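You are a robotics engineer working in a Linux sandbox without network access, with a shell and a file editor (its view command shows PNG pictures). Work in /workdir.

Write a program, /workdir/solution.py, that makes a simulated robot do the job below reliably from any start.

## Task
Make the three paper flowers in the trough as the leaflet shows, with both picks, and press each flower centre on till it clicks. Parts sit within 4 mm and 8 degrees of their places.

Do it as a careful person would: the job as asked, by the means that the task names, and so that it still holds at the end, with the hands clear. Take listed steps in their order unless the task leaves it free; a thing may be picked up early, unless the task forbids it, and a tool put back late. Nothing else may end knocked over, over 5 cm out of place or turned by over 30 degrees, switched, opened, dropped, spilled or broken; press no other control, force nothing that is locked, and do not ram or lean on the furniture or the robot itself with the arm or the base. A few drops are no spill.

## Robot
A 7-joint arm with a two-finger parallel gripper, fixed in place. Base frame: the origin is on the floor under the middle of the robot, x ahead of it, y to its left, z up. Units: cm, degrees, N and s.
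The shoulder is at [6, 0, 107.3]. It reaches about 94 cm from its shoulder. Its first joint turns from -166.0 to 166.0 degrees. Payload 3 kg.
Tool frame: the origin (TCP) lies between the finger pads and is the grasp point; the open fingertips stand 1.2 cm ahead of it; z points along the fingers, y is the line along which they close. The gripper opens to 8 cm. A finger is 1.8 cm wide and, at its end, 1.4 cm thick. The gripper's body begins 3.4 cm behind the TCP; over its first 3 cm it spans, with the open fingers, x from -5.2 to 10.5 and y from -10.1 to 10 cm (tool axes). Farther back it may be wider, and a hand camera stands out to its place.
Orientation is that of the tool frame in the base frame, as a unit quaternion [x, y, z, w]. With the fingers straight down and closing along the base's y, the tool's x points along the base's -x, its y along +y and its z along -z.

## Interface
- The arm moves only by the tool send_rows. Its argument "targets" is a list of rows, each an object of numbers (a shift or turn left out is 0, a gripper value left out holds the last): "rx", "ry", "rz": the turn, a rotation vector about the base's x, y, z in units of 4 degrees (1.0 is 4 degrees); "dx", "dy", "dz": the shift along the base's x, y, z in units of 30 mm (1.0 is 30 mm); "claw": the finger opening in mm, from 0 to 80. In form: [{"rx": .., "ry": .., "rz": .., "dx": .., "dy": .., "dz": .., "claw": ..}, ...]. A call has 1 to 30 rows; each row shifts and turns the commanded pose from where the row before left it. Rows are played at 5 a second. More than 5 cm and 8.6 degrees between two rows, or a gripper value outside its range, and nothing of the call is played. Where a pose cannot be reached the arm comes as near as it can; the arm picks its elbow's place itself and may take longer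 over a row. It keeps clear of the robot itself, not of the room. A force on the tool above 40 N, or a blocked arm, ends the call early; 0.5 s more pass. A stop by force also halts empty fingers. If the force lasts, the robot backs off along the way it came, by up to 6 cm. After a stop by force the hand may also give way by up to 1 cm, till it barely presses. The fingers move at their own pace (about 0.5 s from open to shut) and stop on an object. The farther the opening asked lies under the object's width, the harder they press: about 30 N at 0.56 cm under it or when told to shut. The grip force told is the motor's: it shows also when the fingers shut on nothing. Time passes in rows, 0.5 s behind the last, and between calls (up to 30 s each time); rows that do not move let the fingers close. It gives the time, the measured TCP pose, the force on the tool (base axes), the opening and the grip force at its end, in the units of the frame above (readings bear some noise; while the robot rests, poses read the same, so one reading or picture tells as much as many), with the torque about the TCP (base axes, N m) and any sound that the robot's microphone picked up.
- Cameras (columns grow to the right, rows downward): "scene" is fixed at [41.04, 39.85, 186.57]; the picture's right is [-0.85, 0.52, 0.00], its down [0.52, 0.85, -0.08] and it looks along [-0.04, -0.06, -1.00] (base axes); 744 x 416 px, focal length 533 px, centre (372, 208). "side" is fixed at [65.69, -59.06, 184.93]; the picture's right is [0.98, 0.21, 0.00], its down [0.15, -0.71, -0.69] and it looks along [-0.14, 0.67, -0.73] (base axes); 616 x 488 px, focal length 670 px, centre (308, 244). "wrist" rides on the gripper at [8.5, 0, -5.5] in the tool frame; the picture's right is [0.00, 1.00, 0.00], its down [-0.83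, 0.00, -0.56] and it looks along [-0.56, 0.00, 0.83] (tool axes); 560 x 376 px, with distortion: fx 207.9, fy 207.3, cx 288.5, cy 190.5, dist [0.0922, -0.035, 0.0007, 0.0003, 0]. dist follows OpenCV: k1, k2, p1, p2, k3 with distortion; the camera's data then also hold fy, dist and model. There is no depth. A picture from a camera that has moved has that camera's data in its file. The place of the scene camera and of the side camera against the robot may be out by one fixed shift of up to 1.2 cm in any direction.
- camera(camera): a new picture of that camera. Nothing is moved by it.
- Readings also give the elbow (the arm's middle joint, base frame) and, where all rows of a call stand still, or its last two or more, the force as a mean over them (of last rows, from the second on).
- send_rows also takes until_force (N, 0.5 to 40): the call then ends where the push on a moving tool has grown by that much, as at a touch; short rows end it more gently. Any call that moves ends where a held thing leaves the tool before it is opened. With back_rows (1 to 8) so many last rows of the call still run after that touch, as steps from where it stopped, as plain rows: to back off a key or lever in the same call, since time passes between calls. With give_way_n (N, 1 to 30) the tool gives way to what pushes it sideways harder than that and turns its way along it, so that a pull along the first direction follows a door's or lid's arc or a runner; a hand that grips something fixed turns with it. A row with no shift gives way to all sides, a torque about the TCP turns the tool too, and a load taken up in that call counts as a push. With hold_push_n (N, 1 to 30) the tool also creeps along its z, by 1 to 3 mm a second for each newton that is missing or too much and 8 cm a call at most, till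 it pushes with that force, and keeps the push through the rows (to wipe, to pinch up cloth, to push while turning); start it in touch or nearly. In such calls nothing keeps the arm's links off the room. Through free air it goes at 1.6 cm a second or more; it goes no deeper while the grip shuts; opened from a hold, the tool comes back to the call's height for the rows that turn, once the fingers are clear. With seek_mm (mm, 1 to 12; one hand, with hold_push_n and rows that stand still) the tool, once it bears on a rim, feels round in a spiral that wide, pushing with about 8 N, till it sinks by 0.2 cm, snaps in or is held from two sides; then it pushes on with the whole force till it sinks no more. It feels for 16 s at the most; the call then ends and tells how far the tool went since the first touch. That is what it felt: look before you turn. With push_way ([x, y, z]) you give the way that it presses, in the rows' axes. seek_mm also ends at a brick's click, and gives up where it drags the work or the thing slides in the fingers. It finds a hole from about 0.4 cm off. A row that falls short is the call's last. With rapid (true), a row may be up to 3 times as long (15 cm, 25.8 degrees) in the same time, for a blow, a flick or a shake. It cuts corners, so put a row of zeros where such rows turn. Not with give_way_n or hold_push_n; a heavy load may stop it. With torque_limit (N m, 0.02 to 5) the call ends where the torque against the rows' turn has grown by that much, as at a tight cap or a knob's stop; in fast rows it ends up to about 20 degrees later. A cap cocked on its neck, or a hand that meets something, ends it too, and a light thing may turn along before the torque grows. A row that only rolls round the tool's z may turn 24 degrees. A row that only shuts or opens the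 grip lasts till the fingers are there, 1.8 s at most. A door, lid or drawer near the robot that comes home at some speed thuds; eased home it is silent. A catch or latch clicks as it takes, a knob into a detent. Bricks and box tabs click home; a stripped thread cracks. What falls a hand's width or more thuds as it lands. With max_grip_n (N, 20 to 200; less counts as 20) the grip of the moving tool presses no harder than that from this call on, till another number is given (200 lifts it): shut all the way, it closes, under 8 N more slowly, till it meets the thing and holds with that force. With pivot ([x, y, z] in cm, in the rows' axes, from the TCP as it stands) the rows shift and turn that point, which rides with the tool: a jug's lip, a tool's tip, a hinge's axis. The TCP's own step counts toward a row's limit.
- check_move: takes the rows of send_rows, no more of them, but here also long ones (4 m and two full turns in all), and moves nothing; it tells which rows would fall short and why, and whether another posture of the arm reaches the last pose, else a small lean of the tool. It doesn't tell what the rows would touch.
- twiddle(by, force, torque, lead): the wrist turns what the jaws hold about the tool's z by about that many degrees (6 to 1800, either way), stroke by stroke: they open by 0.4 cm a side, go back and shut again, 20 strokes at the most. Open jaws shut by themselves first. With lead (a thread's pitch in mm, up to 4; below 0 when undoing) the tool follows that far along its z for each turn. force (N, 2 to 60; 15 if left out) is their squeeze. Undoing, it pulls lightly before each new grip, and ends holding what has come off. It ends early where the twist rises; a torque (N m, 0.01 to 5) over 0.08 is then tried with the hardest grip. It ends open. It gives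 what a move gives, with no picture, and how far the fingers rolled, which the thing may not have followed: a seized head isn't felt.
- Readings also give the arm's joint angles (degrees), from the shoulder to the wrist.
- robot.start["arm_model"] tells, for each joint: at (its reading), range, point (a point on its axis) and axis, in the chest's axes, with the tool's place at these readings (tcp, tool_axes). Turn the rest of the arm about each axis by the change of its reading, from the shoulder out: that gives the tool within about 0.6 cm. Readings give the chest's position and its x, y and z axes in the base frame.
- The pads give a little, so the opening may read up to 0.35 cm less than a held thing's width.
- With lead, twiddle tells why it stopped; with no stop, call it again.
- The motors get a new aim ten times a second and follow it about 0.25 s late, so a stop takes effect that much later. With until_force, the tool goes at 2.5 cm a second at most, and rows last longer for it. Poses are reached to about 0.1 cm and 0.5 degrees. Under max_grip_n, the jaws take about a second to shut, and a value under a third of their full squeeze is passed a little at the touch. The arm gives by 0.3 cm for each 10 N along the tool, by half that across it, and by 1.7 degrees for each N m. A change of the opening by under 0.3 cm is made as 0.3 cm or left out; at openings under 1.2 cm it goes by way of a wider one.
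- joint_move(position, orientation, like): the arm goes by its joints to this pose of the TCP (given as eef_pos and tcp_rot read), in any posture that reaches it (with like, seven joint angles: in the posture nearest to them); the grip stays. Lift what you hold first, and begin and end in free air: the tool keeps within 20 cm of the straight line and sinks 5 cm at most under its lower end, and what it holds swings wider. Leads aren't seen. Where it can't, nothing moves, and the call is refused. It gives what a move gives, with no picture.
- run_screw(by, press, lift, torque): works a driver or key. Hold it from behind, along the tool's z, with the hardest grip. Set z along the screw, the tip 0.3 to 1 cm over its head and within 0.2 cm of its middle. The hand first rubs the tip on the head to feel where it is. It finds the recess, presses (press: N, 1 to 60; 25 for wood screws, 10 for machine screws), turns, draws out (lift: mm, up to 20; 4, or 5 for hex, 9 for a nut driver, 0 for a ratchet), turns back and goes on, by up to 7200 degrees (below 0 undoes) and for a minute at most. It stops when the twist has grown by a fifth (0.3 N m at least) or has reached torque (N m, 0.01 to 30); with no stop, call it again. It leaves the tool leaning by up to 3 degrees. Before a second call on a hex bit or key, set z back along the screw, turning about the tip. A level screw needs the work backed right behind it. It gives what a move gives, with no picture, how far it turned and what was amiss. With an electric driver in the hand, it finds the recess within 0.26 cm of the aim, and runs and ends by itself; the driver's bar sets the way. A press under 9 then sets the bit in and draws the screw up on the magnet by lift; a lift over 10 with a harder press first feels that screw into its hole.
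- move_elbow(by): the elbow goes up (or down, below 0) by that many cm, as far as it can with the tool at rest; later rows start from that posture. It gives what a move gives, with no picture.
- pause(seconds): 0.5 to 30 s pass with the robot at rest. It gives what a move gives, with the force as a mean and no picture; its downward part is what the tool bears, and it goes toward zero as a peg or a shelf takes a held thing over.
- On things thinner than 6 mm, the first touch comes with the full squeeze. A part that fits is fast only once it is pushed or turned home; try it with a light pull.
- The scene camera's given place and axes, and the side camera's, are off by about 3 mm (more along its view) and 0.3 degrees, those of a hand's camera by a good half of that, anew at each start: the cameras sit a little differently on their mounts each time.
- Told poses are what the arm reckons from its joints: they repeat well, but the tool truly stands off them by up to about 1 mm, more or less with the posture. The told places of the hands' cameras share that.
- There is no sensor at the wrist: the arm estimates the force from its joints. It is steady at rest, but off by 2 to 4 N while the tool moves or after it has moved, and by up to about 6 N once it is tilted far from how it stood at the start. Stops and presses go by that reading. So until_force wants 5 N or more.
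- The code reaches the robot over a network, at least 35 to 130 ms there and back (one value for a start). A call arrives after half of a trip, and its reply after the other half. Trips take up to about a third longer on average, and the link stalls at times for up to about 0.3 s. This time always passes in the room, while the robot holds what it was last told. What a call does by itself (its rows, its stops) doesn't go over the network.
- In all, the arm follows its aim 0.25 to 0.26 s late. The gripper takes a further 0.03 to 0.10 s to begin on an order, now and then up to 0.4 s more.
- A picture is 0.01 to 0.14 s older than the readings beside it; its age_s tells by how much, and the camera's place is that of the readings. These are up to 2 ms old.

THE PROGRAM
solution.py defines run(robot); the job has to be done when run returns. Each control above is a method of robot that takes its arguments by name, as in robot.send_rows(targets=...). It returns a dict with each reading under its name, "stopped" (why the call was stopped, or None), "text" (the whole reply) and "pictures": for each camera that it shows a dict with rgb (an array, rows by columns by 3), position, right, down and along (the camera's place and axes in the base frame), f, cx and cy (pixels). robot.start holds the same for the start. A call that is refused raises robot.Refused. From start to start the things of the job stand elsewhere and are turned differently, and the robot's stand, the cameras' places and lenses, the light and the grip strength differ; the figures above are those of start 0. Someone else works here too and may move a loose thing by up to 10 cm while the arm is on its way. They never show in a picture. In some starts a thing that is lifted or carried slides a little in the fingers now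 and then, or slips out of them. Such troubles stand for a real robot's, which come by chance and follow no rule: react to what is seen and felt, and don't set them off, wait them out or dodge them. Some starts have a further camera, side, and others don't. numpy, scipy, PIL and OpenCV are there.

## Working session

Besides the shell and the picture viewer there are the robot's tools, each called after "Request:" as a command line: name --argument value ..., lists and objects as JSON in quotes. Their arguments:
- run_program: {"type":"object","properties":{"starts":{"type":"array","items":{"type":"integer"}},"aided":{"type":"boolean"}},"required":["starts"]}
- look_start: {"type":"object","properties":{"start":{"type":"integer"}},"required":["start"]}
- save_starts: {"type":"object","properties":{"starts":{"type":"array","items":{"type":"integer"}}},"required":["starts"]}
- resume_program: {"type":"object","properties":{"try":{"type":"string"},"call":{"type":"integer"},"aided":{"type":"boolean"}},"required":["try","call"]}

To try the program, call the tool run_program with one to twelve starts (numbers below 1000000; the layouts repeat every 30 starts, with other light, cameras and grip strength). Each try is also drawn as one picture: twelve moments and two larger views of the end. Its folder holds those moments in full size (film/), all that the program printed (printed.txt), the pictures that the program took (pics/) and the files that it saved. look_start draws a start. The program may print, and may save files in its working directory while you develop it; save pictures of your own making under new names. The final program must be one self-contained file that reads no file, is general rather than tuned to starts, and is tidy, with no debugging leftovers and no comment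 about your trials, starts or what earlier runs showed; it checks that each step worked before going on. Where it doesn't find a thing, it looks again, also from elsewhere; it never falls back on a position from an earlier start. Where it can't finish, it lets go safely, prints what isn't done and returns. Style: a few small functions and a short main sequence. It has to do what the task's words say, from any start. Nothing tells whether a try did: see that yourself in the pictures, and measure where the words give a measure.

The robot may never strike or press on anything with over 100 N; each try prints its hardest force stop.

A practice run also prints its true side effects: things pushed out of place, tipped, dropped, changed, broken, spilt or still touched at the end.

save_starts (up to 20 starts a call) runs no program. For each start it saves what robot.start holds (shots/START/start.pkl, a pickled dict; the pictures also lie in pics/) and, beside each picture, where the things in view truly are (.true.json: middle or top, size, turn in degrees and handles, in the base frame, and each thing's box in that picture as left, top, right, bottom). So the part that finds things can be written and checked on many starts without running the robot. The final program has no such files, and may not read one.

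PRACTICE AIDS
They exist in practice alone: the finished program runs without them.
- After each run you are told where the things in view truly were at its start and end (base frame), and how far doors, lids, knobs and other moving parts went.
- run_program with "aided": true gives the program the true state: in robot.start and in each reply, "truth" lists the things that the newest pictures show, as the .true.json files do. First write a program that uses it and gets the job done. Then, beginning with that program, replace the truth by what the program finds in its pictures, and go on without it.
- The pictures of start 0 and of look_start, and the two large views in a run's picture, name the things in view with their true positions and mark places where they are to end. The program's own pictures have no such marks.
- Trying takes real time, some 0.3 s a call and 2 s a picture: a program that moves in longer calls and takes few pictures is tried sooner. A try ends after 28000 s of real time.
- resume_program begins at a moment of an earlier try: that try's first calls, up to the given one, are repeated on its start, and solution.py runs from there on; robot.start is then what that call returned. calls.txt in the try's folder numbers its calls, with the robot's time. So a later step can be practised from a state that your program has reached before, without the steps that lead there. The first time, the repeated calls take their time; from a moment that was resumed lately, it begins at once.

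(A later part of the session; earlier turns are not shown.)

```bash
cd /workdir && ls src && wc -l src/*.py && cat src/e_job.py
```

```text
a_geometry.py
b_things.py
c_vision.py
d_arm.py
e_job.py
z_dev.py
   65 src/a_geometry.py
  197 src/b_things.py
  268 src/c_vision.py
  122 src/d_arm.py
  779 src/e_job.py
   67 src/z_dev.py
 1498 total
# ---------------------------------------------------------------- the job

def vantage(point, height, swing=0.0):
    """An upright hand at this height, with the point in the clear part of the camera's picture."""
    heading = bearing(point[:3] - SHOULDER) + swing
    position = carry(shift(*point[:2]) @ turn(z=heading), [8.5 - 0.45 * (height + 5.5 - TABLE), 0, height])
    out = position[:2] - SHOULDER[:2]
    height = max(height, min(norm(out) + 7, 100))
    reach = np.clip(norm(out), 32, 75 - 0.45 * max(height - 100, 0))
    return hand_at([*(SHOULDER[:2] + out * reach / norm(out)), height], heading)


def has_slipped(before, after):
    """Tells whether two poses of a part in the hand differ by more than a measurement does."""
    return norm((after - before)[:3, 3]) > 0.2 or norm(turn_of(after @ inv(before))) > 6


class Job:
    """What is known about the table, and the steps that change it."""

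    def __init__(self, robot):
        self.robot, self.arm = robot, Arm(robot)
        self.trough, self.leaflet, self.racks = make_trough(), make_leaflet(), make_racks()
        self.rack_tray, self.peg_tray = make_tray(), make_tray()
        self.parts = make_parts(self.trough)
        self.done = []
        self.held = self.hold = self.first_hold = self.origin = None

    # ---- keeping clear

    def obstacles(self, near, without=()):
        things = [self.trough, self.leaflet, self.racks, self.rack_tray, self.peg_tray] + self.parts
        boxes = [carry(thing.pose, thing.solid) for thing in things if thing.local is not None and thing not in without]
        pegs = carry(self.peg_tray.pose, PEGS[:0 if self.peg_tray in without else None])
        for part in self.parts:
            if part in without and part.local is not None:
                pegs = pegs[norm(pegs.mean(1) - part.pose[:3, 3], axis=1) > 0.7]
        boxes = np.vstack(boxes + [pegs, [TABLE_TOP - (0, 0, 0.9)]])
        return boxes[norm(near[:2].clip(boxes.min(1)[:, :2], boxes.max(1)[:, :2]) - near[:2], axis=1) < 25]

    def floors(self):
        """The table and the trays' floors, which the fingertips may come close to."""
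        return np.array([TABLE_TOP] + [carry(tray.pose, FLOOR) for tray in (self.rack_tray, self.peg_tray)])

    def is_free(self, poses, margin):
        """Tells whether the open hand, with what it holds, keeps that far from everything in these poses."""
        body = bounds(hand_shape(8))
        body = np.r_[body, carry(self.hold, self.held.solid)] if self.held else body
        return all(clearance(carry(pose, body), np.r_[self.obstacles(pose[:3, 3]), self.floors()]) > margin
                   for pose in poses)

    def travel(self, pose, gap=None):
        """Goes up, across above everything, and down to the pose."""
        arm = self.arm
        hang = 1.2 if self.held is None else max(self.hold[2, 3], 1.2)
        if norm((pose - arm.aim)[:2, 3]) + norm(turn_of(pose @ inv(arm.aim))) / 5 > 0.5:
            for height in OVER_ALL + hang + np.arange(0, 16, 3):
                start, end = (raised(stop, max(height - stop[2, 3], 0)) for stop in (arm.aim, pose))
                if self.is_free(path(start, end), 0.8):
                    break
            if start[2, 3] > arm.aim[2, 3] + 0.2:
                arm.go(start)
            arm.go(end, gap)
        if not np.allclose(arm.aim, pose, atol=0.01):
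            arm.go(pose, gap)

    def unwind(self):
        """Over many moves the upper arm may roll toward its joints' ends. This turns it back, high over the table."""
        over = vantage(self.trough.pose[:3, 3], 115)
        with contextlib.suppress(Trouble):
            self.travel(over)
        with contextlib.suppress(self.robot.Refused):
            self.arm.swing_to(over)
        note('UNWOUND', self.arm.reply['joint angles'])

    def keep_low(self, goal):
        """Carries a part toward the goal without rising, as far as the way is free. So it has less far to fall."""
        start = end = self.arm.aim
        for pose in path(start, raised(goal, (start - goal)[2, 3]), 2):
            if strain(pose) > strain(start) + 1 or not self.is_free([raised(pose, z) for z in (0, 4, 8)], 1):
                break
            end = pose
        if norm((end - start)[:3, 3]) > 2:
            self.arm.go(end)

    def beside(self, hand):
        """A pose to one side of this one, as low as is safe: a picture from each of the two tells depth."""
        for height, y in itertools.product(range(0, 16, 2), (7, -7, 4, -4)):
            pose, over = raised(hand @ shift(y=y), height), raised(hand, height)
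            if self.is_free(path(pose, over) + [pose, raised(pose, 4)], 1) and self.arm.reaches(pose):
                break
        return pose, over

    def easiest(self, hands, gap, without, limit=12.0, slack=0.0, load=(), move=None):
        """Of these poses of the hand, the one that is easiest to reach from above: (cost, pose)."""
        best, body = (limit, None), np.array([*bounds(hand_shape(gap)), *load])
        for cost, hand in sorted(((max(strain(h), strain(raised(h, 15))), h) for h in hands), key=lambda c: c[0]):
            if cost < best[0]:
                stops = [hand] if move is None else [hand, move @ hand]
                swept = np.vstack([carry(raised(stop, z), body) for stop in stops for z in (slack, 2, 4, 7)])
                room = clearance(swept, self.obstacles(hand[:3, 3], without))
                cost += max(1.2 - room, 0) + 40 * max(0.2 - room, 0)
                if cost < best[0] and min(room, clearance(swept, self.floors())) > 0.05 and self.arm.reaches(hand):
                    best = cost, hand
        return best if best[1] is not None else (np.inf, None)

    def plan_release(self, part, hold, slack=0.0):
        """The hand's pose for letting the part go. Leaves and rings may slide the last of the way down the stem."""
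        if tilt_of(hold) < (155 if part.kind == 'centre' else 120):
            return np.inf, None
        seat, plans = level(part.base.pose @ part.seat), []
        drops = {'leaves': np.arange(max(part.depth - 3.1 - hold[2, 3], 0), part.depth - 1.3, 0.7),
                 'ring': (0.1, 0.55, 0.8)}
        for k, drop in enumerate(drops.get(part.kind, [0])):
            hands = [raised(seat, drop) @ spin @ inv(hold) for spin in part.spins()]
            cost, hand = self.easiest(hands, part.width + 0.8, (part, part.base.host and part.base),
                                      slack=slack * (part.kind != 'ring'))
            plans.append((cost + 0.5 * k, hand))
        return min(plans, key=lambda plan: plan[0])

    def plan_set_down(self, part, hold):
        """The hand's pose for putting a part on a free spot of the racks' tray, from where it is easy to take.

        A stem or a pick is laid so that a leaning hand can take it. The others are set as upright as can be.
        """
        def error(lean):
            tilt = tilt_of(hand_at((0, 0, 0), 0, lean) @ hold)
            return abs(tilt - 90) if laid else max(tilt - 10, 0)

        laid = part.base is self.trough
        lean = min(range(-43, 23), key=lambda lean: error(lean) + 0.1 * abs(lean))
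        corners = np.vstack([*carry(hold, np.vstack(part.pieces)), hand_shape(0)[0]])
        height = 0.7 - carry(hand_at((0, 0, 0), 0, lean), corners)[:, 2].min()
        spots = carry(self.racks.pose, [(x, y, height) for x in (-6, 0, 6) for y in (5, 10)])
        hands = [hand_at(spot, heading, lean) for spot in spots for heading in range(0, 360, 24)]
        if laid:
            hands = [hand for hand in hands if strain(hand_at(hand[:3, 3], bearing((hand @ hold)[:3, 2]), -43)) < 3]
        cost, hand = self.easiest(hands, part.width + 0.8, (part,), load=carry(hold, part.solid))
        return cost + 10 + 0.2 * min(max(error(lean) - 10, 0), 30), hand

    def plan_grasp(self, part):
        """The hand's pose in the part's frame with which both taking and placing it are easiest: (cost, pose)."""
        best, slack = (35.0, None), 0.5 * (tilt_of(part.pose) > 50)
        for extra, hands in part.grasps():
            cost, hand = self.easiest(hands, part.width + 0.8, (part,), min(best[0] - extra - 0.3, 16), slack)
            if hand is not None:
                placing = self.plan_release(part, inv(hand) @ part.pose)[0]
                if placing == np.inf and part.kind in WHEN_LYING:
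                    placing = self.plan_set_down(part, inv(hand) @ part.pose)[0]
                best = min(best, (extra + cost + placing, hand), key=lambda plan: plan[0])
        note('plan', part, best)
        return (np.inf, None) if best[1] is None else (best[0], inv(part.pose) @ best[1])

    # ---- finding things

    def look_at(self, point, height, swing=0.0):
        if abs(self.arm.reply['joint angles'][2]) > 65 and not self.held:
            self.unwind()
        poses = [vantage(point, z, swing) for z in range(height, 126, 2)]
        free = (pose for pose in poses if self.is_free([pose, raised(pose, 4), raised(pose, 8)], 1))
        self.travel(next(free, poses[-1]), None if self.held else 8)
        return self.arm.look()

    def mask(self, view, things):
        """The pixels that these things cover, as far as it is known where they are."""
        covered = [view.silhouette(thing.solid, thing.pose) for thing in things if thing.local is not None]
        return grown(np.any(covered + [view.hidden], axis=0), 1)

    def read_table(self, view):
        """Finds both trays and the trough in one picture; tells whether all are there."""
        trays = sorted(find_trays(view), key=lambda pose: -max(self.rack_match(view, pose)[0], 0))
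        if len(trays) != 2:
            return False
        for tray, pose in zip((self.rack_tray, self.peg_tray), trays):
            tray.put(pose)
            tray.home = pose[:3, 3]
        middle, trays = (trays[0] + trays[1])[:3, 3] / 2, [(self.rack_tray.pieces, pose) for pose in trays]
        ignore = np.any([view.silhouette(*tray) for tray in trays], axis=0)
        rests = [shift(z=TABLE) @ turn(z=angle) for angle in range(0, 360, 15)]
        score, pose = find(view, self.trough, rests, middle, 25, FLAT, ignore)
        if score < 0.12:
            return False
        self.trough.put(pose)
        note('table', self, view)
        return True

    def rack_match(self, view, tray):
        return max((slide(view, self.racks, tray @ turn(z=angle), 1) for angle in (0, 180)), key=lambda match: match[0])

    def survey(self):
        """Looks over the table, which lies under the scene camera, from high up."""
        scene = self.robot.start['pictures']['scene']
        middle = np.array(scene['position']) + np.multiply(scene['along'], scene['position'][2] - TABLE)
        for reach, swing, height in (38, 0, 113), (38, 0, 122), (48, 0, 120), (40, 15, 120), (40, -15, 120):
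            heading = bearing(middle - SHOULDER) + swing
            pose = hand_at(carry(shift(*SHOULDER[:2]) @ turn(z=heading), (reach, 0, height)), heading)
            self.arm.swing_to(pose)
            self.arm.go(pose, 8)
            error, share = mount_error(self.arm.look(), self.arm.gap)
            self.arm.mount_error += error * (share > 0.5)
            if self.read_table(self.arm.look()):
                self.find_leaflet()
                return self.find_trough()
        raise Trouble('the trays and the trough were not all found')

    def find_leaflet(self):
        """It stands behind the trays, and the hand has to keep clear of it."""
        middle = (self.rack_tray.pose + self.peg_tray.pose)[:3, 3] / 2
        away = bearing(middle - SHOULDER)
        point = middle + carry(turn(z=away), (20, 0, 0))
        rests = [shift(z=TABLE) @ turn(z=away - angle) @ turn(x=59.3) for angle in range(50, 131, 8)]
        for height, swing in (104, 0), (106, -30), (106, 30), (112, 0):
            view = self.look_at(point, height, swing)
            ignore = self.mask(view, [self.trough, self.racks])
            score, pose = find(view, self.leaflet, rests, point, 30, FLAT, ignore)
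            note('leaflet', self, view, score, pose)
            if score > 0.45:
                return self.leaflet.put(pose)
        raise Trouble('the leaflet was not found')

    def find_trough(self):
        """Looks at the trough from close by. Once its holes are filled, it is taken to face the same way as before."""
        trough = self.trough
        for height, swing in (97, 0), (104, 0), (100, 35), (100, -35):
            view = self.look_at(trough.pose[:3, 3], height, swing)
            angles = range(-60, 61, 12) if self.done else range(0, 360, 15)
            rests = [placed_at(trough.pose @ turn(z=angle), [0, 0, TABLE]) for angle in angles]
            rough = find(view, trough, rests, trough.pose[:3, 3], 18, FLAT, self.mask(view, [self.leaflet]))[1]
            fits = [fit(trough, pose @ shift(x) @ turn(z=flip), [view], FLAT) for pose in (trough.pose, rough)
                    for x in (-1, 0, 1) for flip in ((0,) if self.done else (0, 180)) if pose is not None]
            score, pose = max(((merit(view, trough, *result), result[0]) for result in fits), key=lambda m: m[0])
            note('trough', self, view, score, pose)
            if score > 0.25 - 0.008 * len(self.done):
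                return trough.put(level(pose))
        raise Trouble('the trough was not found')

    def find_in_racks(self, swing):
        """Sees which picks and stems stand where in the racks."""
        view = self.look_at(self.rack_tray.pose[:3, 3], 101, swing)
        trays = [pose for pose in find_trays(view) if norm((pose - self.rack_tray.pose)[:3, 3]) < 20]
        pose, share = fit(self.racks, self.rack_match(view, (trays + [self.rack_tray.pose])[0])[1], [view], FLAT)
        note('racks', self, view, share, pose)
        if share < 0.5:
            raise Trouble('the racks were not found')
        self.racks.put(level(pose))
        self.rack_tray.put(level(pose))
        for part in self.loose(*self.racks.places):
            matches = [slide(view, part, self.racks.pose @ place, 0.2) for place in self.racks.places[part.kind]]
            k = np.argmax([score for score, _ in matches])
            note('found', part, view, matches[k][0], matches[k][1])
            part.put(self.racks.pose @ self.racks.places[part.kind][k] if matches[k][0] > 0.12 else None)
        return view

    def find_on_pegs(self, swing):
        """Sees where the leaves and the petal rings are."""
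        view = self.look_at(self.peg_tray.pose[:3, 3], 98, swing)
        for pose in find_trays(view):
            if norm((pose - self.peg_tray.pose)[:3, 3]) < 20:
                self.peg_tray.put(pose)
        ignore = ~view.silhouette(self.peg_tray.pieces, raised(self.peg_tray.pose, 0.5))
        ignore = ~grown(~ignore, 4) | self.mask(view, [self.trough] + self.done)
< truncated lines 276-501 >
... = [pads @ turn(x, y) @ inv(pads) @ self.first_hold for y in swivels for x in rolls]
        holds += [self.first_hold @ turn(z=spin) for spin in (12, -12, 24, -24) if part.kind == 'leaves']
        holds = [raised(hold, z) for z in (0, 0.3, 0.6, -0.3) for hold in holds]
        hold, share = best_fit(part, holds, [view.from_tool()], (0.005, 0.04, 0.2, 2, 3 if any(swivels) else 0.3, 3),
                               0.6, 0.15, frame=pads, reaches=CLOSE)
        note('held', part, view, share, hold, self.hold)
        if share < 0.4 or self.arm.gap < max(part.width - 0.7, 0.3):
            raise Trouble(f'the {part.name} is not in the hand')
        self.hold = hold
        if has_slipped(self.first_hold, hold):
            self.first_hold = hold

    def see_base(self, part, views):
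        """Measures where the trough is, and how the stem that takes the part leans; tells whether both were seen."""
        poses = [view.tool @ self.hold if self.held else part.pose for view in views]
        views = [view.hiding(view.silhouette(part.pieces, pose)) for view, pose in zip(views, poses)]
        covers = [np.any([view.silhouette(p.pieces, p.pose) for p in self.done] + [view.hidden], 0) for view in views]
        bare = [view.hiding(cover) for view, cover in zip(views, covers)]
        pose, share = fit_resting(self.trough, raised(self.trough.pose, TABLE - self.trough.pose[2, 3]), bare,
                                  (0.3, 0.3, 0.1, 0.1, 0.1, 2), (8, 5, 3, 2) if self.trough.marks else (3, 2))
        note('base', self.trough, views[-1], share, pose)
        if share < 0.4 or seen_share(bare[-1], self.trough, pose) < 0.3:
            return False
        self.trough.put(level(pose))
        return self.see_stem(part.base, views) if part.base.host else True

    def see_stem(self, stem, views):
        """Measures how a stem leans in its hole, by its bare end or by its top ring, whichever is clearer."""
        upright, worn = self.trough.pose @ stem.seat, [part for part in self.done if part.base is stem]
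        bare = max([4] + [part.seat[2, 3] + part.size[2] for part in worn]) - 0.2
        fits = [fit(stem, upright, views, (0.02, 0.02, 0.01, 1.5, 1.5, 0.01), above=bare, reaches=CLOSE)]
        for ring in worn[1:][-1:]:
            guide = Thing(ring.name, ring.colours, [carry(ring.local, piece) for piece in ring.pieces], 1)
            fits.append(fit(guide, upright, views, (0.02, 0.02, 0.1, 1.5, 1.5, 4), reaches=CLOSE))
        pose, share = max(fits, key=lambda result: result[1])
        note('stem', stem, views[-1], share, pose)
        stem.put(upright @ turn(*turn_of(inv(upright) @ pose)[:2]), self.trough)
        return share > 0.25

    def mouth(self, part):
        """The part's pose where it begins to go into the trough or onto its stem."""
        return placed_at(self.trough.pose @ part.seat, carry(part.base.pose @ part.seat, (0, 0, part.depth)))

    def line_up(self, part, release, gap):
        """Brings the held part to gap above its place, by looks from the side and from above; gives the way down."""
        arm = self.arm
        self.keep_low(release)
        spin = level(inv(level(part.base.pose @ part.seat)) @ release @ self.hold)
        spin = placed_at(spin, np.zeros(3))
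        way = gap + self.mouth(part)[2, 3] - (release @ self.hold)[2, 3]
        for _ in range(3):
            above = raised(self.mouth(part) @ spin, gap) @ inv(self.hold)
            aside = raised(above, max(OVER_ALL - self.mouth(part)[2, 3] - gap, 0)) @ shift(y=6)
            aside = min(aside, aside @ shift(y=-12), key=lambda pose: norm(pose[:3, 3] - SHOULDER))
            self.travel(aside if tilt_of(aside) > 150 else vantage(self.trough.pose[:3, 3], 98))
            views = [arm.look()]
            self.see_held(views[0])
            if self.see_base(part, views):
                break
            self.find_trough()
        else:
            raise Trouble(f'the place of the {part.name} was not seen')
        self.travel(raised(self.mouth(part) @ spin, gap) @ inv(self.hold))
        arm.settle(arm.aim)
        for _ in range(5):
            views[1:] = [arm.look()]
            self.see_held(views[1])
            if not self.see_base(part, views):
                self.find_trough()
                raise Trouble(f'the place of the {part.name} was lost from sight')
            now, goal = views[1].tool @ self.hold, raised(self.mouth(part) @ spin, gap)
            miss, twist = (goal - now)[:3, 3], turn_of(goal @ inv(now))
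            note('miss', miss, twist)
            if norm(miss[:2]) < 0.04 and norm(twist) < 2:
                break
            arm.settle((goal @ inv(now) if norm(twist) > 2 else shift(*miss)) @ arm.aim)
        else:
            miss[:] = 0
        return shift(*miss) @ arm.aim, way

    def put_in(self, part, release):
        """Lowers the part into its place and lets go. After a miss it aims off along the camera's view."""
        arm = self.arm
        gap = 2.5 if part.kind == 'ring' else 1.0
        start, way = self.line_up(part, release, gap)
        if part.offset:
            start = shift(*carry(turn(z=heading_of(start)), (part.offset, 0, 0))) @ start
            arm.settle(start)
        if part.kind == 'ring':
            self.thread(part, raised(start, -gap))
            arm.go(raised(start, -way), step=0.4)
        elif not arm.play(path(arm.aim, raised(start, -way), 0.4), until_force=6):
            if start[2, 3] - arm.pose[2, 3] < min(way - 0.4, gap + 0.7):
                arm.go(start, step=1)
                part.offset = next(part.offsets)
                raise Trouble(f'the {part.name} did not go in')
            arm.play([raised(arm.aim, 0.2)])
        part.put(part.base.pose @ part.seat, part.base)
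        self.let_go(part)

    def thread(self, ring, touch):
        """Eases a ring over its stem's tip. If it meets the tip, it swivels toward it in the light grip."""
        hold = self.hold
        for depth in 0.2, 0.45:
            self.arm.go(raised(touch, -depth), step=0.4)
            self.see_held(self.arm.look())
            if has_slipped(hold, self.hold):
                ring.offset -= np.clip(turn_of(self.hold @ inv(hold))[1] / 100, -0.1, 0.1)
                raise Trouble(f'the {ring.name} did not go on')

    def set_down(self, part):
        """Puts the part on a free spot, to take it anew."""
        hand = self.plan_set_down(part, self.hold)[1]
        if hand is None:
            raise Trouble(f'no room to place the {part.name}')
        self.keep_low(hand)
        self.travel(raised(hand, 2))
        self.arm.play(path(self.arm.aim, hand, 0.3), until_force=6)
        part.put(self.arm.pose @ self.hold)
        self.let_go(part)

    def let_go(self, part):
        """Opens the jaws and lifts the hand. A petal or a leaf may cling to a pad, so they open wide where they can."""
        arm, self.held = self.arm, None
        arm.jaws(part.width + 0.8)
        for gap in part.width + np.array((2.4, 1.6) if part.kind in ('leaves', 'ring') else ()):
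            if self.easiest([arm.aim], gap, (part, part.base), 99, 0.25)[1] is not None:
                arm.jaws(gap)
                break
        arm.go(raised(arm.aim, 3), step=1)

    def press_home(self, part):
        """Presses a centre on with the shut fingertips. In a grip it would slide, and they would meet the petals."""
        arm, top = self.arm, carry(part.pose, (0, 0, part.size[2] + 1.5))
        hands = [hand_at(top, heading, lean) for heading in range(0, 360, 15) for lean in (0, 10)]
        hand = self.easiest(hands, 0, (part, part.base))[1]
        if hand is None:
            raise Trouble(f'no room to press the {part.name}')
        self.travel(raised(hand, 2))
        arm.go(raised(hand, 2), 0)
        arm.settle(hand)
        while not arm.clicked and arm.reply['contact_force'][2] < 33 and hand[2, 3] - arm.pose[2, 3] < 1:
            arm.play([raised(arm.aim, -0.3)])
        arm.play(path(arm.aim, raised(hand, 2), 0.5))
        if not arm.clicked:
            raise Trouble(f'the {part.name} did not click')

    def measure(self, part):
        """Looks at a part that has been set, and notes how far it is turned; gives its height over its seat."""
        results, above = [], 2.5 if part.base is self.trough else -9
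        for swing in 0, 40, -40:
            view = self.look_at(part.pose[:3, 3], 93, swing)
            self.see_base(part, [view])
            if part.kind == 'leaves':
                view = view.hiding(view.silhouette(part.base.pieces[1:], part.base.pose))
            seat, spins = part.base.pose @ part.seat, (0, 12, -12, 24, -24) if part.turns else (0,)
            poses = [seat @ shift(z=z) @ turn(z=spin) for spin in spins for z in np.arange(0, part.depth, 0.6)]
            pose, share = best_fit(part, poses, [view], (0.05, 0.05, 0.2, 2, 2, 6), 0.6, above=above)
            note('check', part, view, share, pose)
            if share > (0.35 if swing else 0.45):
                height = (pose - seat)[2, 3]
                results.append((share + 0.15 * (height < 0.3), pose, seat, height))
                if height < 0.3:
                    break
        if not results:
            return np.inf
        _, pose, seat, height = max(results, key=lambda result: result[0])
        period = 360 / (part.turns or 1e9)
        part.angle = (bearing((inv(seat) @ pose)[:2, 0]) + period / 2) % period - period / 2
        part.put(pose if height > 0.3 else level(seat) @ turn(z=part.angle), part.base)
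        return height

    def flower_angle(self, stem):
        """How far a flower is turned as a whole. Its large ring shows how it has turned since the last look."""
        leaves, large, small = [part for part in self.done if part.base is stem]
        before = large.angle
        self.measure(large)
        for part in leaves, small:
            part.angle += large.angle - before
        return (max(leaves.angle, large.angle, small.angle) + min(leaves.angle, large.angle, small.angle)) / 2

    def turn_back(self, part, angle):
        """Turns a part on its seat. Leaves are turned by their stem, which is loose in the trough."""
        handle = part.base if part.kind == 'leaves' else part
        grips = [spin @ handle.grip @ hand_at((0, 0, 0), side) for spin in handle.spins() for side in (90, -90)]
        hand = self.easiest([level(handle.pose) @ grip for grip in grips], handle.width + 0.8, (part, part.base))[1]
        self.grip(handle, inv(level(handle.pose)) @ hand)
        axis = shift(*carry(handle.pose, (0, 0, handle.grip[2, 3])))
        self.arm.play([axis @ turn(z=a) @ inv(axis) @ self.arm.aim for a in np.linspace(0, angle, 8)])
        self.let_go(handle)

    def check(self, part):
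        """Sees that the part sits in its place, and straightens it. Pressing a centre on may turn its flower."""
        for _ in range(4):
            height = 0 if part.kind == 'centre' else self.measure(part)
            if height == np.inf:
                part.put(None)
                raise Trouble(f'the {part.name} is not in its place')
            if height > 0.3:
                raise Trouble(f'the {part.name} is not down')
            angle = self.flower_angle(part.base) if part.kind == 'centre' else part.angle
            note('sits', part.name, round(height, 2), round(angle, 1))
            if abs(angle) < {'pick': 90, 'ring': 4}.get(part.kind, 2.5):
                return
            self.turn_back(part, -angle)
        print(f'Not done well: the {part.name} may be turned')

    def recover(self, part):
        """Before a new attempt: keeps the part if it is seen in the hand, or clinging to a pad, and lifts the hand."""
        arm = self.arm
        try:
            if part.taken and part.local is None and not self.held:
                self.held = part
                arm.jaws(part.width + 0.1)
                self.see_held(arm.look())
                self.close_on(part)
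            if self.held:
                self.see_held(arm.look())
        except Trouble:
            self.let_go(part)
        if arm.stuck and abs(arm.reply['joint angles'][2]) > 45:
            self.unwind()
        arm.stuck = False
        arm.go(raised(arm.aim, max(OVER_ALL + 4 - arm.aim[2, 3], 0)), step=1.5)

    def fetch(self, part, at_home):
        """Takes the part into the hand, or else makes room for that; tells whether it is held."""
        if not part.host:
            self.search(part, at_home)
        cost, grasp = self.plan_grasp(part)
        if cost > 10 + 25 * part.taken and self.draw_tray(part, cost - 4):
            return False
        if grasp is not None and part.misses < 2:
            part.misses += part.taken
            self.take(part, grasp)
        elif grasp is not None or not self.push_leaflet(part):
            self.drag(part)
        part.misses = 0
        return self.held is not None

    def fix(self, part):
        """Puts the held part in its place, or else sets it down for a better grip; tells whether it is in place."""
        release = self.plan_release(part, self.hold, 0.25)[1]
        if release is None:
            self.set_down(part)
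            return False
        self.put_in(part, release)
        if part.kind == 'centre' and not self.arm.clicked:
            self.press_home(part)
        return True

    def mount(self, part):
        """One step of the leaflet."""
        self.arm.clicked = False
        for attempt in range(13):
            try:
                if attempt:
                    self.recover(part)
                at_home = attempt % 3 < 2 and not part.taken
                if self.arm.clicked or (self.held or self.fetch(part, at_home)) and self.fix(part):
                    self.check(part)
                    break
            except Trouble as trouble:
                print(f'Trying again: {trouble}')
                note('TROUBLE', trouble)
        else:
            raise Trouble(f'the {part.name} could not be set')
        self.done.append(part)
        if part.base is self.trough:
            marks = self.trough.marks
            marks.pop(np.argmin([norm(mark.mean(0)[:2] - part.seat[:2, 3]) for mark in marks]))

    def withdraw(self):
        """Takes a held part back to where it came from, and lifts the hand clear."""
        if self.held:
            self.travel(raised(self.origin, 4))
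            self.arm.play(path(self.arm.aim, self.origin, 0.5), until_force=6)
            self.let_go(self.held)
        self.arm.go(raised(self.arm.aim, max(102 - self.arm.aim[2, 3], 0)))


def run(robot):
    job = Job(robot)
    try:
        job.survey()
        for part in job.parts:
            job.mount(part)
    except (Trouble, robot.Refused) as trouble:
        print(f'Not done ({trouble}):', ', '.join(part.name for part in job.parts if part not in job.done))
    try:
        job.withdraw()
    except (Trouble, robot.Refused) as trouble:
        print(f'The hand may not be clear: {trouble}')
```

```bash
cd /workdir && sed -n 276,502p src/e_job.py
```

```text
    def find_astray(self, part, point, masked):
        """Looks for a part that stands or lies free near this point, from above and then from close by."""
        views = self.two_views(part, point, 95, masked)
        for other in [part] if part.kind in ('leaves', 'ring') else {part, *self.loose('centre')}:
            score, pose = locate(other, views, point, 22)
            note('found', other, views[0], score, pose)
            if score > (0.1 if other is part else 0.3):
                other.put(pose)
        if part.local is not None:
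            self.confirm(part, self.two_views(part, carry(part.pose, part.middle), 83, masked))

    def confirm(self, part, views):
        """Keeps the part's pose, and tells which way up it is, only if these close pictures show it clearly."""
        pose, rests, (tilt, favour, enough, clear) = part.pose, [part.pose, part.pose @ turn(180)], (10, 0, 0.5, 0.15)
        if part.kind == 'centre':
            closer = locate(part, views, carry(pose, part.middle), 3)[1]
            pose = pose if closer is None else closer
            rests, (tilt, favour, enough, clear) = sum(part.rests(), []), (1, 0.12, 0.61, 0.25)
        middle, ease = carry(pose, part.middle), 0.02 * min(part.searches, 4)
        poses = [shift(*(middle - carry(rest, part.middle))) @ rest for rest in rests] + [pose]
        pose, share = best_fit(part, poses, views, (0.5, 0.5, 0.5, tilt, tilt, 10), 1, favour, frame=shift(*middle))
        note('close', part, views[-1], share, pose)
        part.put(None)
        if share > enough - ease and max(merit(view, part, pose, share) for view in views) > clear - ease:
            self.put_loose(part, pose)

    def put_loose(self, part, pose):
        """Takes a measured pose. Nearly upright counts as upright about the grip, and nothing lies under a floor."""
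        if tilt_of(pose) < 8:
            pose = placed_at(level(pose), carry(pose, part.grip[:3, 3]) - level(pose)[:3, :3] @ part.grip[:3, 3])
        part.put(raised(pose, max(self.sunk(part, pose), 0)), part.host)

    def sunk(self, part, pose):
        """How far the part's lowest point lies under the table or the tray's floor."""
        points = carry(pose, np.vstack(part.pieces))
        low = points[points[:, 2].argmin()]
        return (TRAY_FLOOR if self.rack_tray.holds(low) or self.peg_tray.holds(low) else TABLE) - low[2]

    def loose(self, *kinds):
        return [part for part in self.parts if part.kind in (kinds or [part.kind]) and part not in self.done]

    def search(self, part, at_home):
        """Looks for the part where the kit keeps it; failing that, all over the table and in its place."""
        start = self.rack_tray.pose[:3, 3] if part.last_place is None else part.last_place
        for swing in 0, 35:
            part.put(None)
            self.find_on_pegs(swing) if part.kind in ('leaves', 'ring') else self.find_in_racks(swing)
            if part.kind == 'centre' or not at_home:
                break
            if part.local is not None:
                return
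        part.put(None)
        racks, trough, pegs = (thing.pose[:3, 3] for thing in (self.racks, self.trough, self.peg_tray))
        points = [(racks + trough) / 2, trough, (pegs + trough) / 2, pegs]
        points += list(carry(self.racks.pose, [(x, y, 0) for x in (-11, 11) for y in (-15, 9)]))
        twins = [other for other in self.parts if other.name == part.name and other is not part]
        masked = [self.leaflet] + self.done + twins
        for more in [self.trough, self.racks], []:
            for point in sorted([start] + points, key=lambda point: norm(point - start)):
                self.find_astray(part, point, masked + more)
                if part.local is not None:
                    return
            if part.taken:
                part.put(part.base.pose @ part.seat, part.base)
                if self.measure(part) < np.inf:
                    return
                part.put(None)
        part.searches += 1
        raise Trouble(f'the {part.name} was not found')

    # ---- taking and placing

    def grip(self, part, grasp):
        """Looks at the part from the side and from just above, goes down to it and closes the jaws."""
        arm, views, lying = self.arm, [], tilt_of(part.pose) > 50
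        hand, above = raised(part.pose @ grasp, 4), -9 if lying else {'pick': 2.5, 'stem': 5.2}.get(part.kind, -9)
        aside, over = self.beside(hand)
        self.travel(aside, part.width + 0.8 + 1.5 * (part.kind in ('stem', 'leaves')))
        for stops in (), (over, hand):
            for stop in stops:
                arm.go(stop)
            views.append(arm.look())
            pose, share = fit_resting(part, part.pose, views, (0.4, 0.4, 0.2 if stops else 0.01, 1, 1, 5), above=above)
            note('close', part, views[-1], share, pose)
            if share < 0.35 or seen_share(views[-1], part, pose, above) < 0.25:
                raise Trouble(f'the {part.name} is no longer where it was')
            self.put_loose(part, pose)
        hand = part.pose @ grasp
        arm.go(raised(hand, 2), part.width + 0.8)
        arm.go(raised(hand, 0.5 * lying), step=1, until_force=12)
        arm.settle(raised(hand, 0.5 * lying))
        if lying:
            arm.play(path(arm.aim, hand, 0.08), until_force=5)
        self.close_on(part)

    def close_on(self, part):
        """A hard grip would crack a ring, so the jaws close a little farther each time, until its petals are felt."""
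        arm, gap = self.arm, part.width - 0.02
        if part.kind != 'ring':
            return arm.jaws(part.width - 1.2, 30 if part.kind == 'centre' else 20)
        for k in range(22):
            arm.jaws(gap)
            force = arm.reply['gripper_force']
            arm.jaws(max(arm.gap, gap - 0.18))
            if force + arm.reply['gripper_force'] > 1.4 - 10 * min(part.width - arm.gap, 0.06):
                return
            gap = np.clip(arm.gap - 0.02, gap - 0.03, gap - 0.005)
            arm.jaws(part.width + 0.5 + 0.11 * (k % 4))
        raise Trouble(f'the {part.name} was not felt')

    def draw_tray(self, part, limit):
        """Draws the part's tray a little from its place, by the rim, if that brings the grasp's cost under limit."""
        tray = min(self.rack_tray, self.peg_tray, key=lambda tray: norm((tray.pose - part.pose)[:3, 3]))
        arm, start = self.arm, tray.pose
        riders = {thing: thing.pose for thing in [tray, self.racks] + self.loose() if thing.local is not None
                  and not thing.host and tray.holds(thing.pose[:3, 3])}
        hands = [start @ spin @ hand_at((x, 15.2, 1.75), heading)
                 for spin in tray.spins() for x in (0, -7, 7) for heading in (0, 180)]
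        hand = self.easiest(hands, 2.2, [tray])[1]
        for angle in (180, 140, -140, 90, -90) if hand is not None else ():
            place = tray.home + carry(turn(z=bearing(tray.home - SHOULDER) + angle), (3.8, 0, 0))
            move = shift(*(place - start[:3, 3])[:2])
            for thing, pose in riders.items():
                thing.put(move @ pose)
            room = clearance(carry(raised(tray.pose, 0.5), tray.solid), self.obstacles(place, riders))
            note('draw', angle, round(room, 1))
            if room > 0.3 and self.easiest([move @ hand], 2.2, riders)[0] < 12 and self.plan_grasp(part)[0] < limit:
                self.travel(raised(hand, 1), 2.2)
                arm.play(path(arm.aim, raised(hand, -0.3), 0.1), until_force=5)
                arm.play([raised(arm.aim, 0.1)])
                arm.jaws(0)
                arm.go(move @ arm.aim, step=0.4)
                arm.jaws(2.2)
                arm.go(raised(arm.aim, 4), step=1)
                return True
        for thing, pose in riders.items():
            thing.put(pose)
        return False

    def push_leaflet(self, part):
        """Pushes the leaflet back a little, at its foot, if the hand can then get at the part."""
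        arm, start = self.arm, self.leaflet.pose
        back, side = bearing(start[:3, 1]), carry(inv(start), part.pose[:3, 3])[0]
        hands = [hand_at(carry(start, (x * np.sign(side), 1.5, 1.8)), back + heading, lean)
                 for x in (16, 13, 10) for heading, lean in ((0, 12), (0, 22), (180, -35))]
        hand, move = self.easiest(hands, 0, ())[1], shift(*carry(turn(z=back), (4, 0, 0)))
        self.leaflet.put(move @ start)
        if hand is None or self.plan_grasp(part)[1] is None:
            self.leaflet.put(start)
            return False
        self.travel(raised(hand, 2), 0)
        arm.go(hand, step=1, until_force=12)
        arm.play(path(arm.aim, move @ hand, 0.3), until_force=15)
        arm.go(raised(hand, 2), step=1)
        self.find_leaflet()
        return True

    def drag(self, part):
        """Draws a part that the jaws cannot get round to a better spot, with the shut fingertips pressed on it."""
        arm, start, core = self.arm, part.pose, carry(part.pose, part.pieces[0])
        top, around = (*core.mean(0)[:2], core[:, 2].max()), self.obstacles(core[0], [part])[:-1]
        flat = level(start) if part.kind in ('leaves', 'ring') else start
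        hands = [hand_at(top, heading, lean) @ shift(-0.92 * np.sign(lean), y, -1.15)
                 for heading in range(0, 360, 10) for lean in (0, 12, 22, -25, -35, -43) for y in (0, 0.6, -0.6)]
        moves = [shift(*carry(turn(z=angle), (way, 0, 0))) for way in (4, 2.5) for angle in range(0, 360, 30)]
        sweeps = [[carry(shift(*t * move[:3, 3]) @ raised(start, 0.6), part.solid) for t in (0.5, 1)] for move in moves]
        options = []
        for k in np.argsort([-clearance(np.vstack(sweep), around) for sweep in sweeps])[:8]:
            part.put(raised(moves[k] @ flat, self.sunk(part, moves[k] @ flat)))
            hand = self.easiest(hands, 0, [part], 16, move=moves[k])[1]
            if hand is not None:
                options.append((self.plan_grasp(part)[0] + len(options), hand, moves[k]))
        part.put(start)
        if not options:
            raise Trouble(f'no room to take the {part.name}')
        _, hand, move = min(options, key=lambda option: option[0])
        self.travel(raised(hand, 3), 0)
        arm.go(raised(hand, 1), step=1, until_force=12)
        arm.play(path(arm.aim, raised(hand, -1.2), 0.1), until_force=5)
        arm.play([raised(arm.aim, -0.15)])
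        arm.play(path(arm.aim, move @ arm.aim, 0.3), until_force=12)
        arm.go(raised(arm.aim, 4), step=1)
        part.taken = True

    def take(self, part, grasp):
        """Grips the part and sees how it sits in the hand, while its height is still known; then lifts it."""
        arm = self.arm
        part.put(part.pose)
        self.grip(part, grasp)
        self.held, self.hold, self.origin = part, inv(arm.pose) @ part.pose, arm.aim
        self.hold[1, 3], part.taken, part.offset = inv(grasp)[1, 3], True, 0.0
        part.put(None)
        hold, share = best_fit(part, [shift(x) @ self.hold for x in (0, 0.3, -0.3)], [arm.look().from_tool()],
                               (0.1, 0.04, 0.005, 1, 0.3, 3), 0.6, frame=np.eye(4), reaches=CLOSE,
                               above=2.5 if part.base is self.trough else -9)
        note('rest', part, share, hold, self.hold)
        if share > 0.6:
            # Seen edge-on in the hand, a flat part is measured less well than it was from above.
            doubt = np.clip((self.hold - hold)[0, 3], -0.2, 0.2) * (0.55 if part.kind in ('leaves', 'ring') else 0)
            self.hold = shift(doubt) @ hold
        self.first_hold = self.hold
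        if arm.gap < part.width - 0.7:
            raise Trouble(f'the jaws missed the {part.name}')
        arm.go(raised(arm.aim, 3.7), step=0.8)

    def see_held(self, view):
        """Measures how the part sits in the hand, where it may slide down or swivel between the pads."""
        part = self.held
        pads = shift(*carry(self.first_hold, (0, 0, part.size[2]))) if part.kind == 'ring' else shift(z=0.6)
        swivels = {'centre': (0,), 'ring': (0, 10, -10, 20, -20, 33, -33)}.get(part.kind, (0, 10, -10, 20, -20))
        rolls = (0, 8, -8, 16, -16) if part.kind == 'pick' else (0,)
        holds = [pads @ turn(x, y) @ inv(pads) @ self.first_hold for y in swivels for x in rolls]
        holds += [self.first_hold @ turn(z=spin) for spin in (12, -12, 24, -24) if part.kind == 'leaves']
        holds = [raised(hold, z) for z in (0, 0.3, 0.6, -0.3) for hold in holds]
        hold, share = best_fit(part, holds, [view.from_tool()], (0.005, 0.04, 0.2, 2, 3 if any(swivels) else 0.3, 3),
                               0.6, 0.15, frame=pads, reaches=CLOSE)
        note('held', part, view, share, hold, self.hold)
        if share < 0.4 or self.arm.gap < max(part.width - 0.7, 0.3):
            raise Trouble(f'the {part.name} is not in the hand')
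        self.hold = hold
        if has_slipped(self.first_hold, hold):
            self.first_hold = hold

    def see_base(self, part, views):
        """Measures where the trough is, and how the stem that takes the part leans; tells whether both were seen."""
        poses = [view.tool @ self.hold if self.held else part.pose for view in views]
        views = [view.hiding(view.silhouette(part.pieces, pose)) for view, pose in zip(views, poses)]
```

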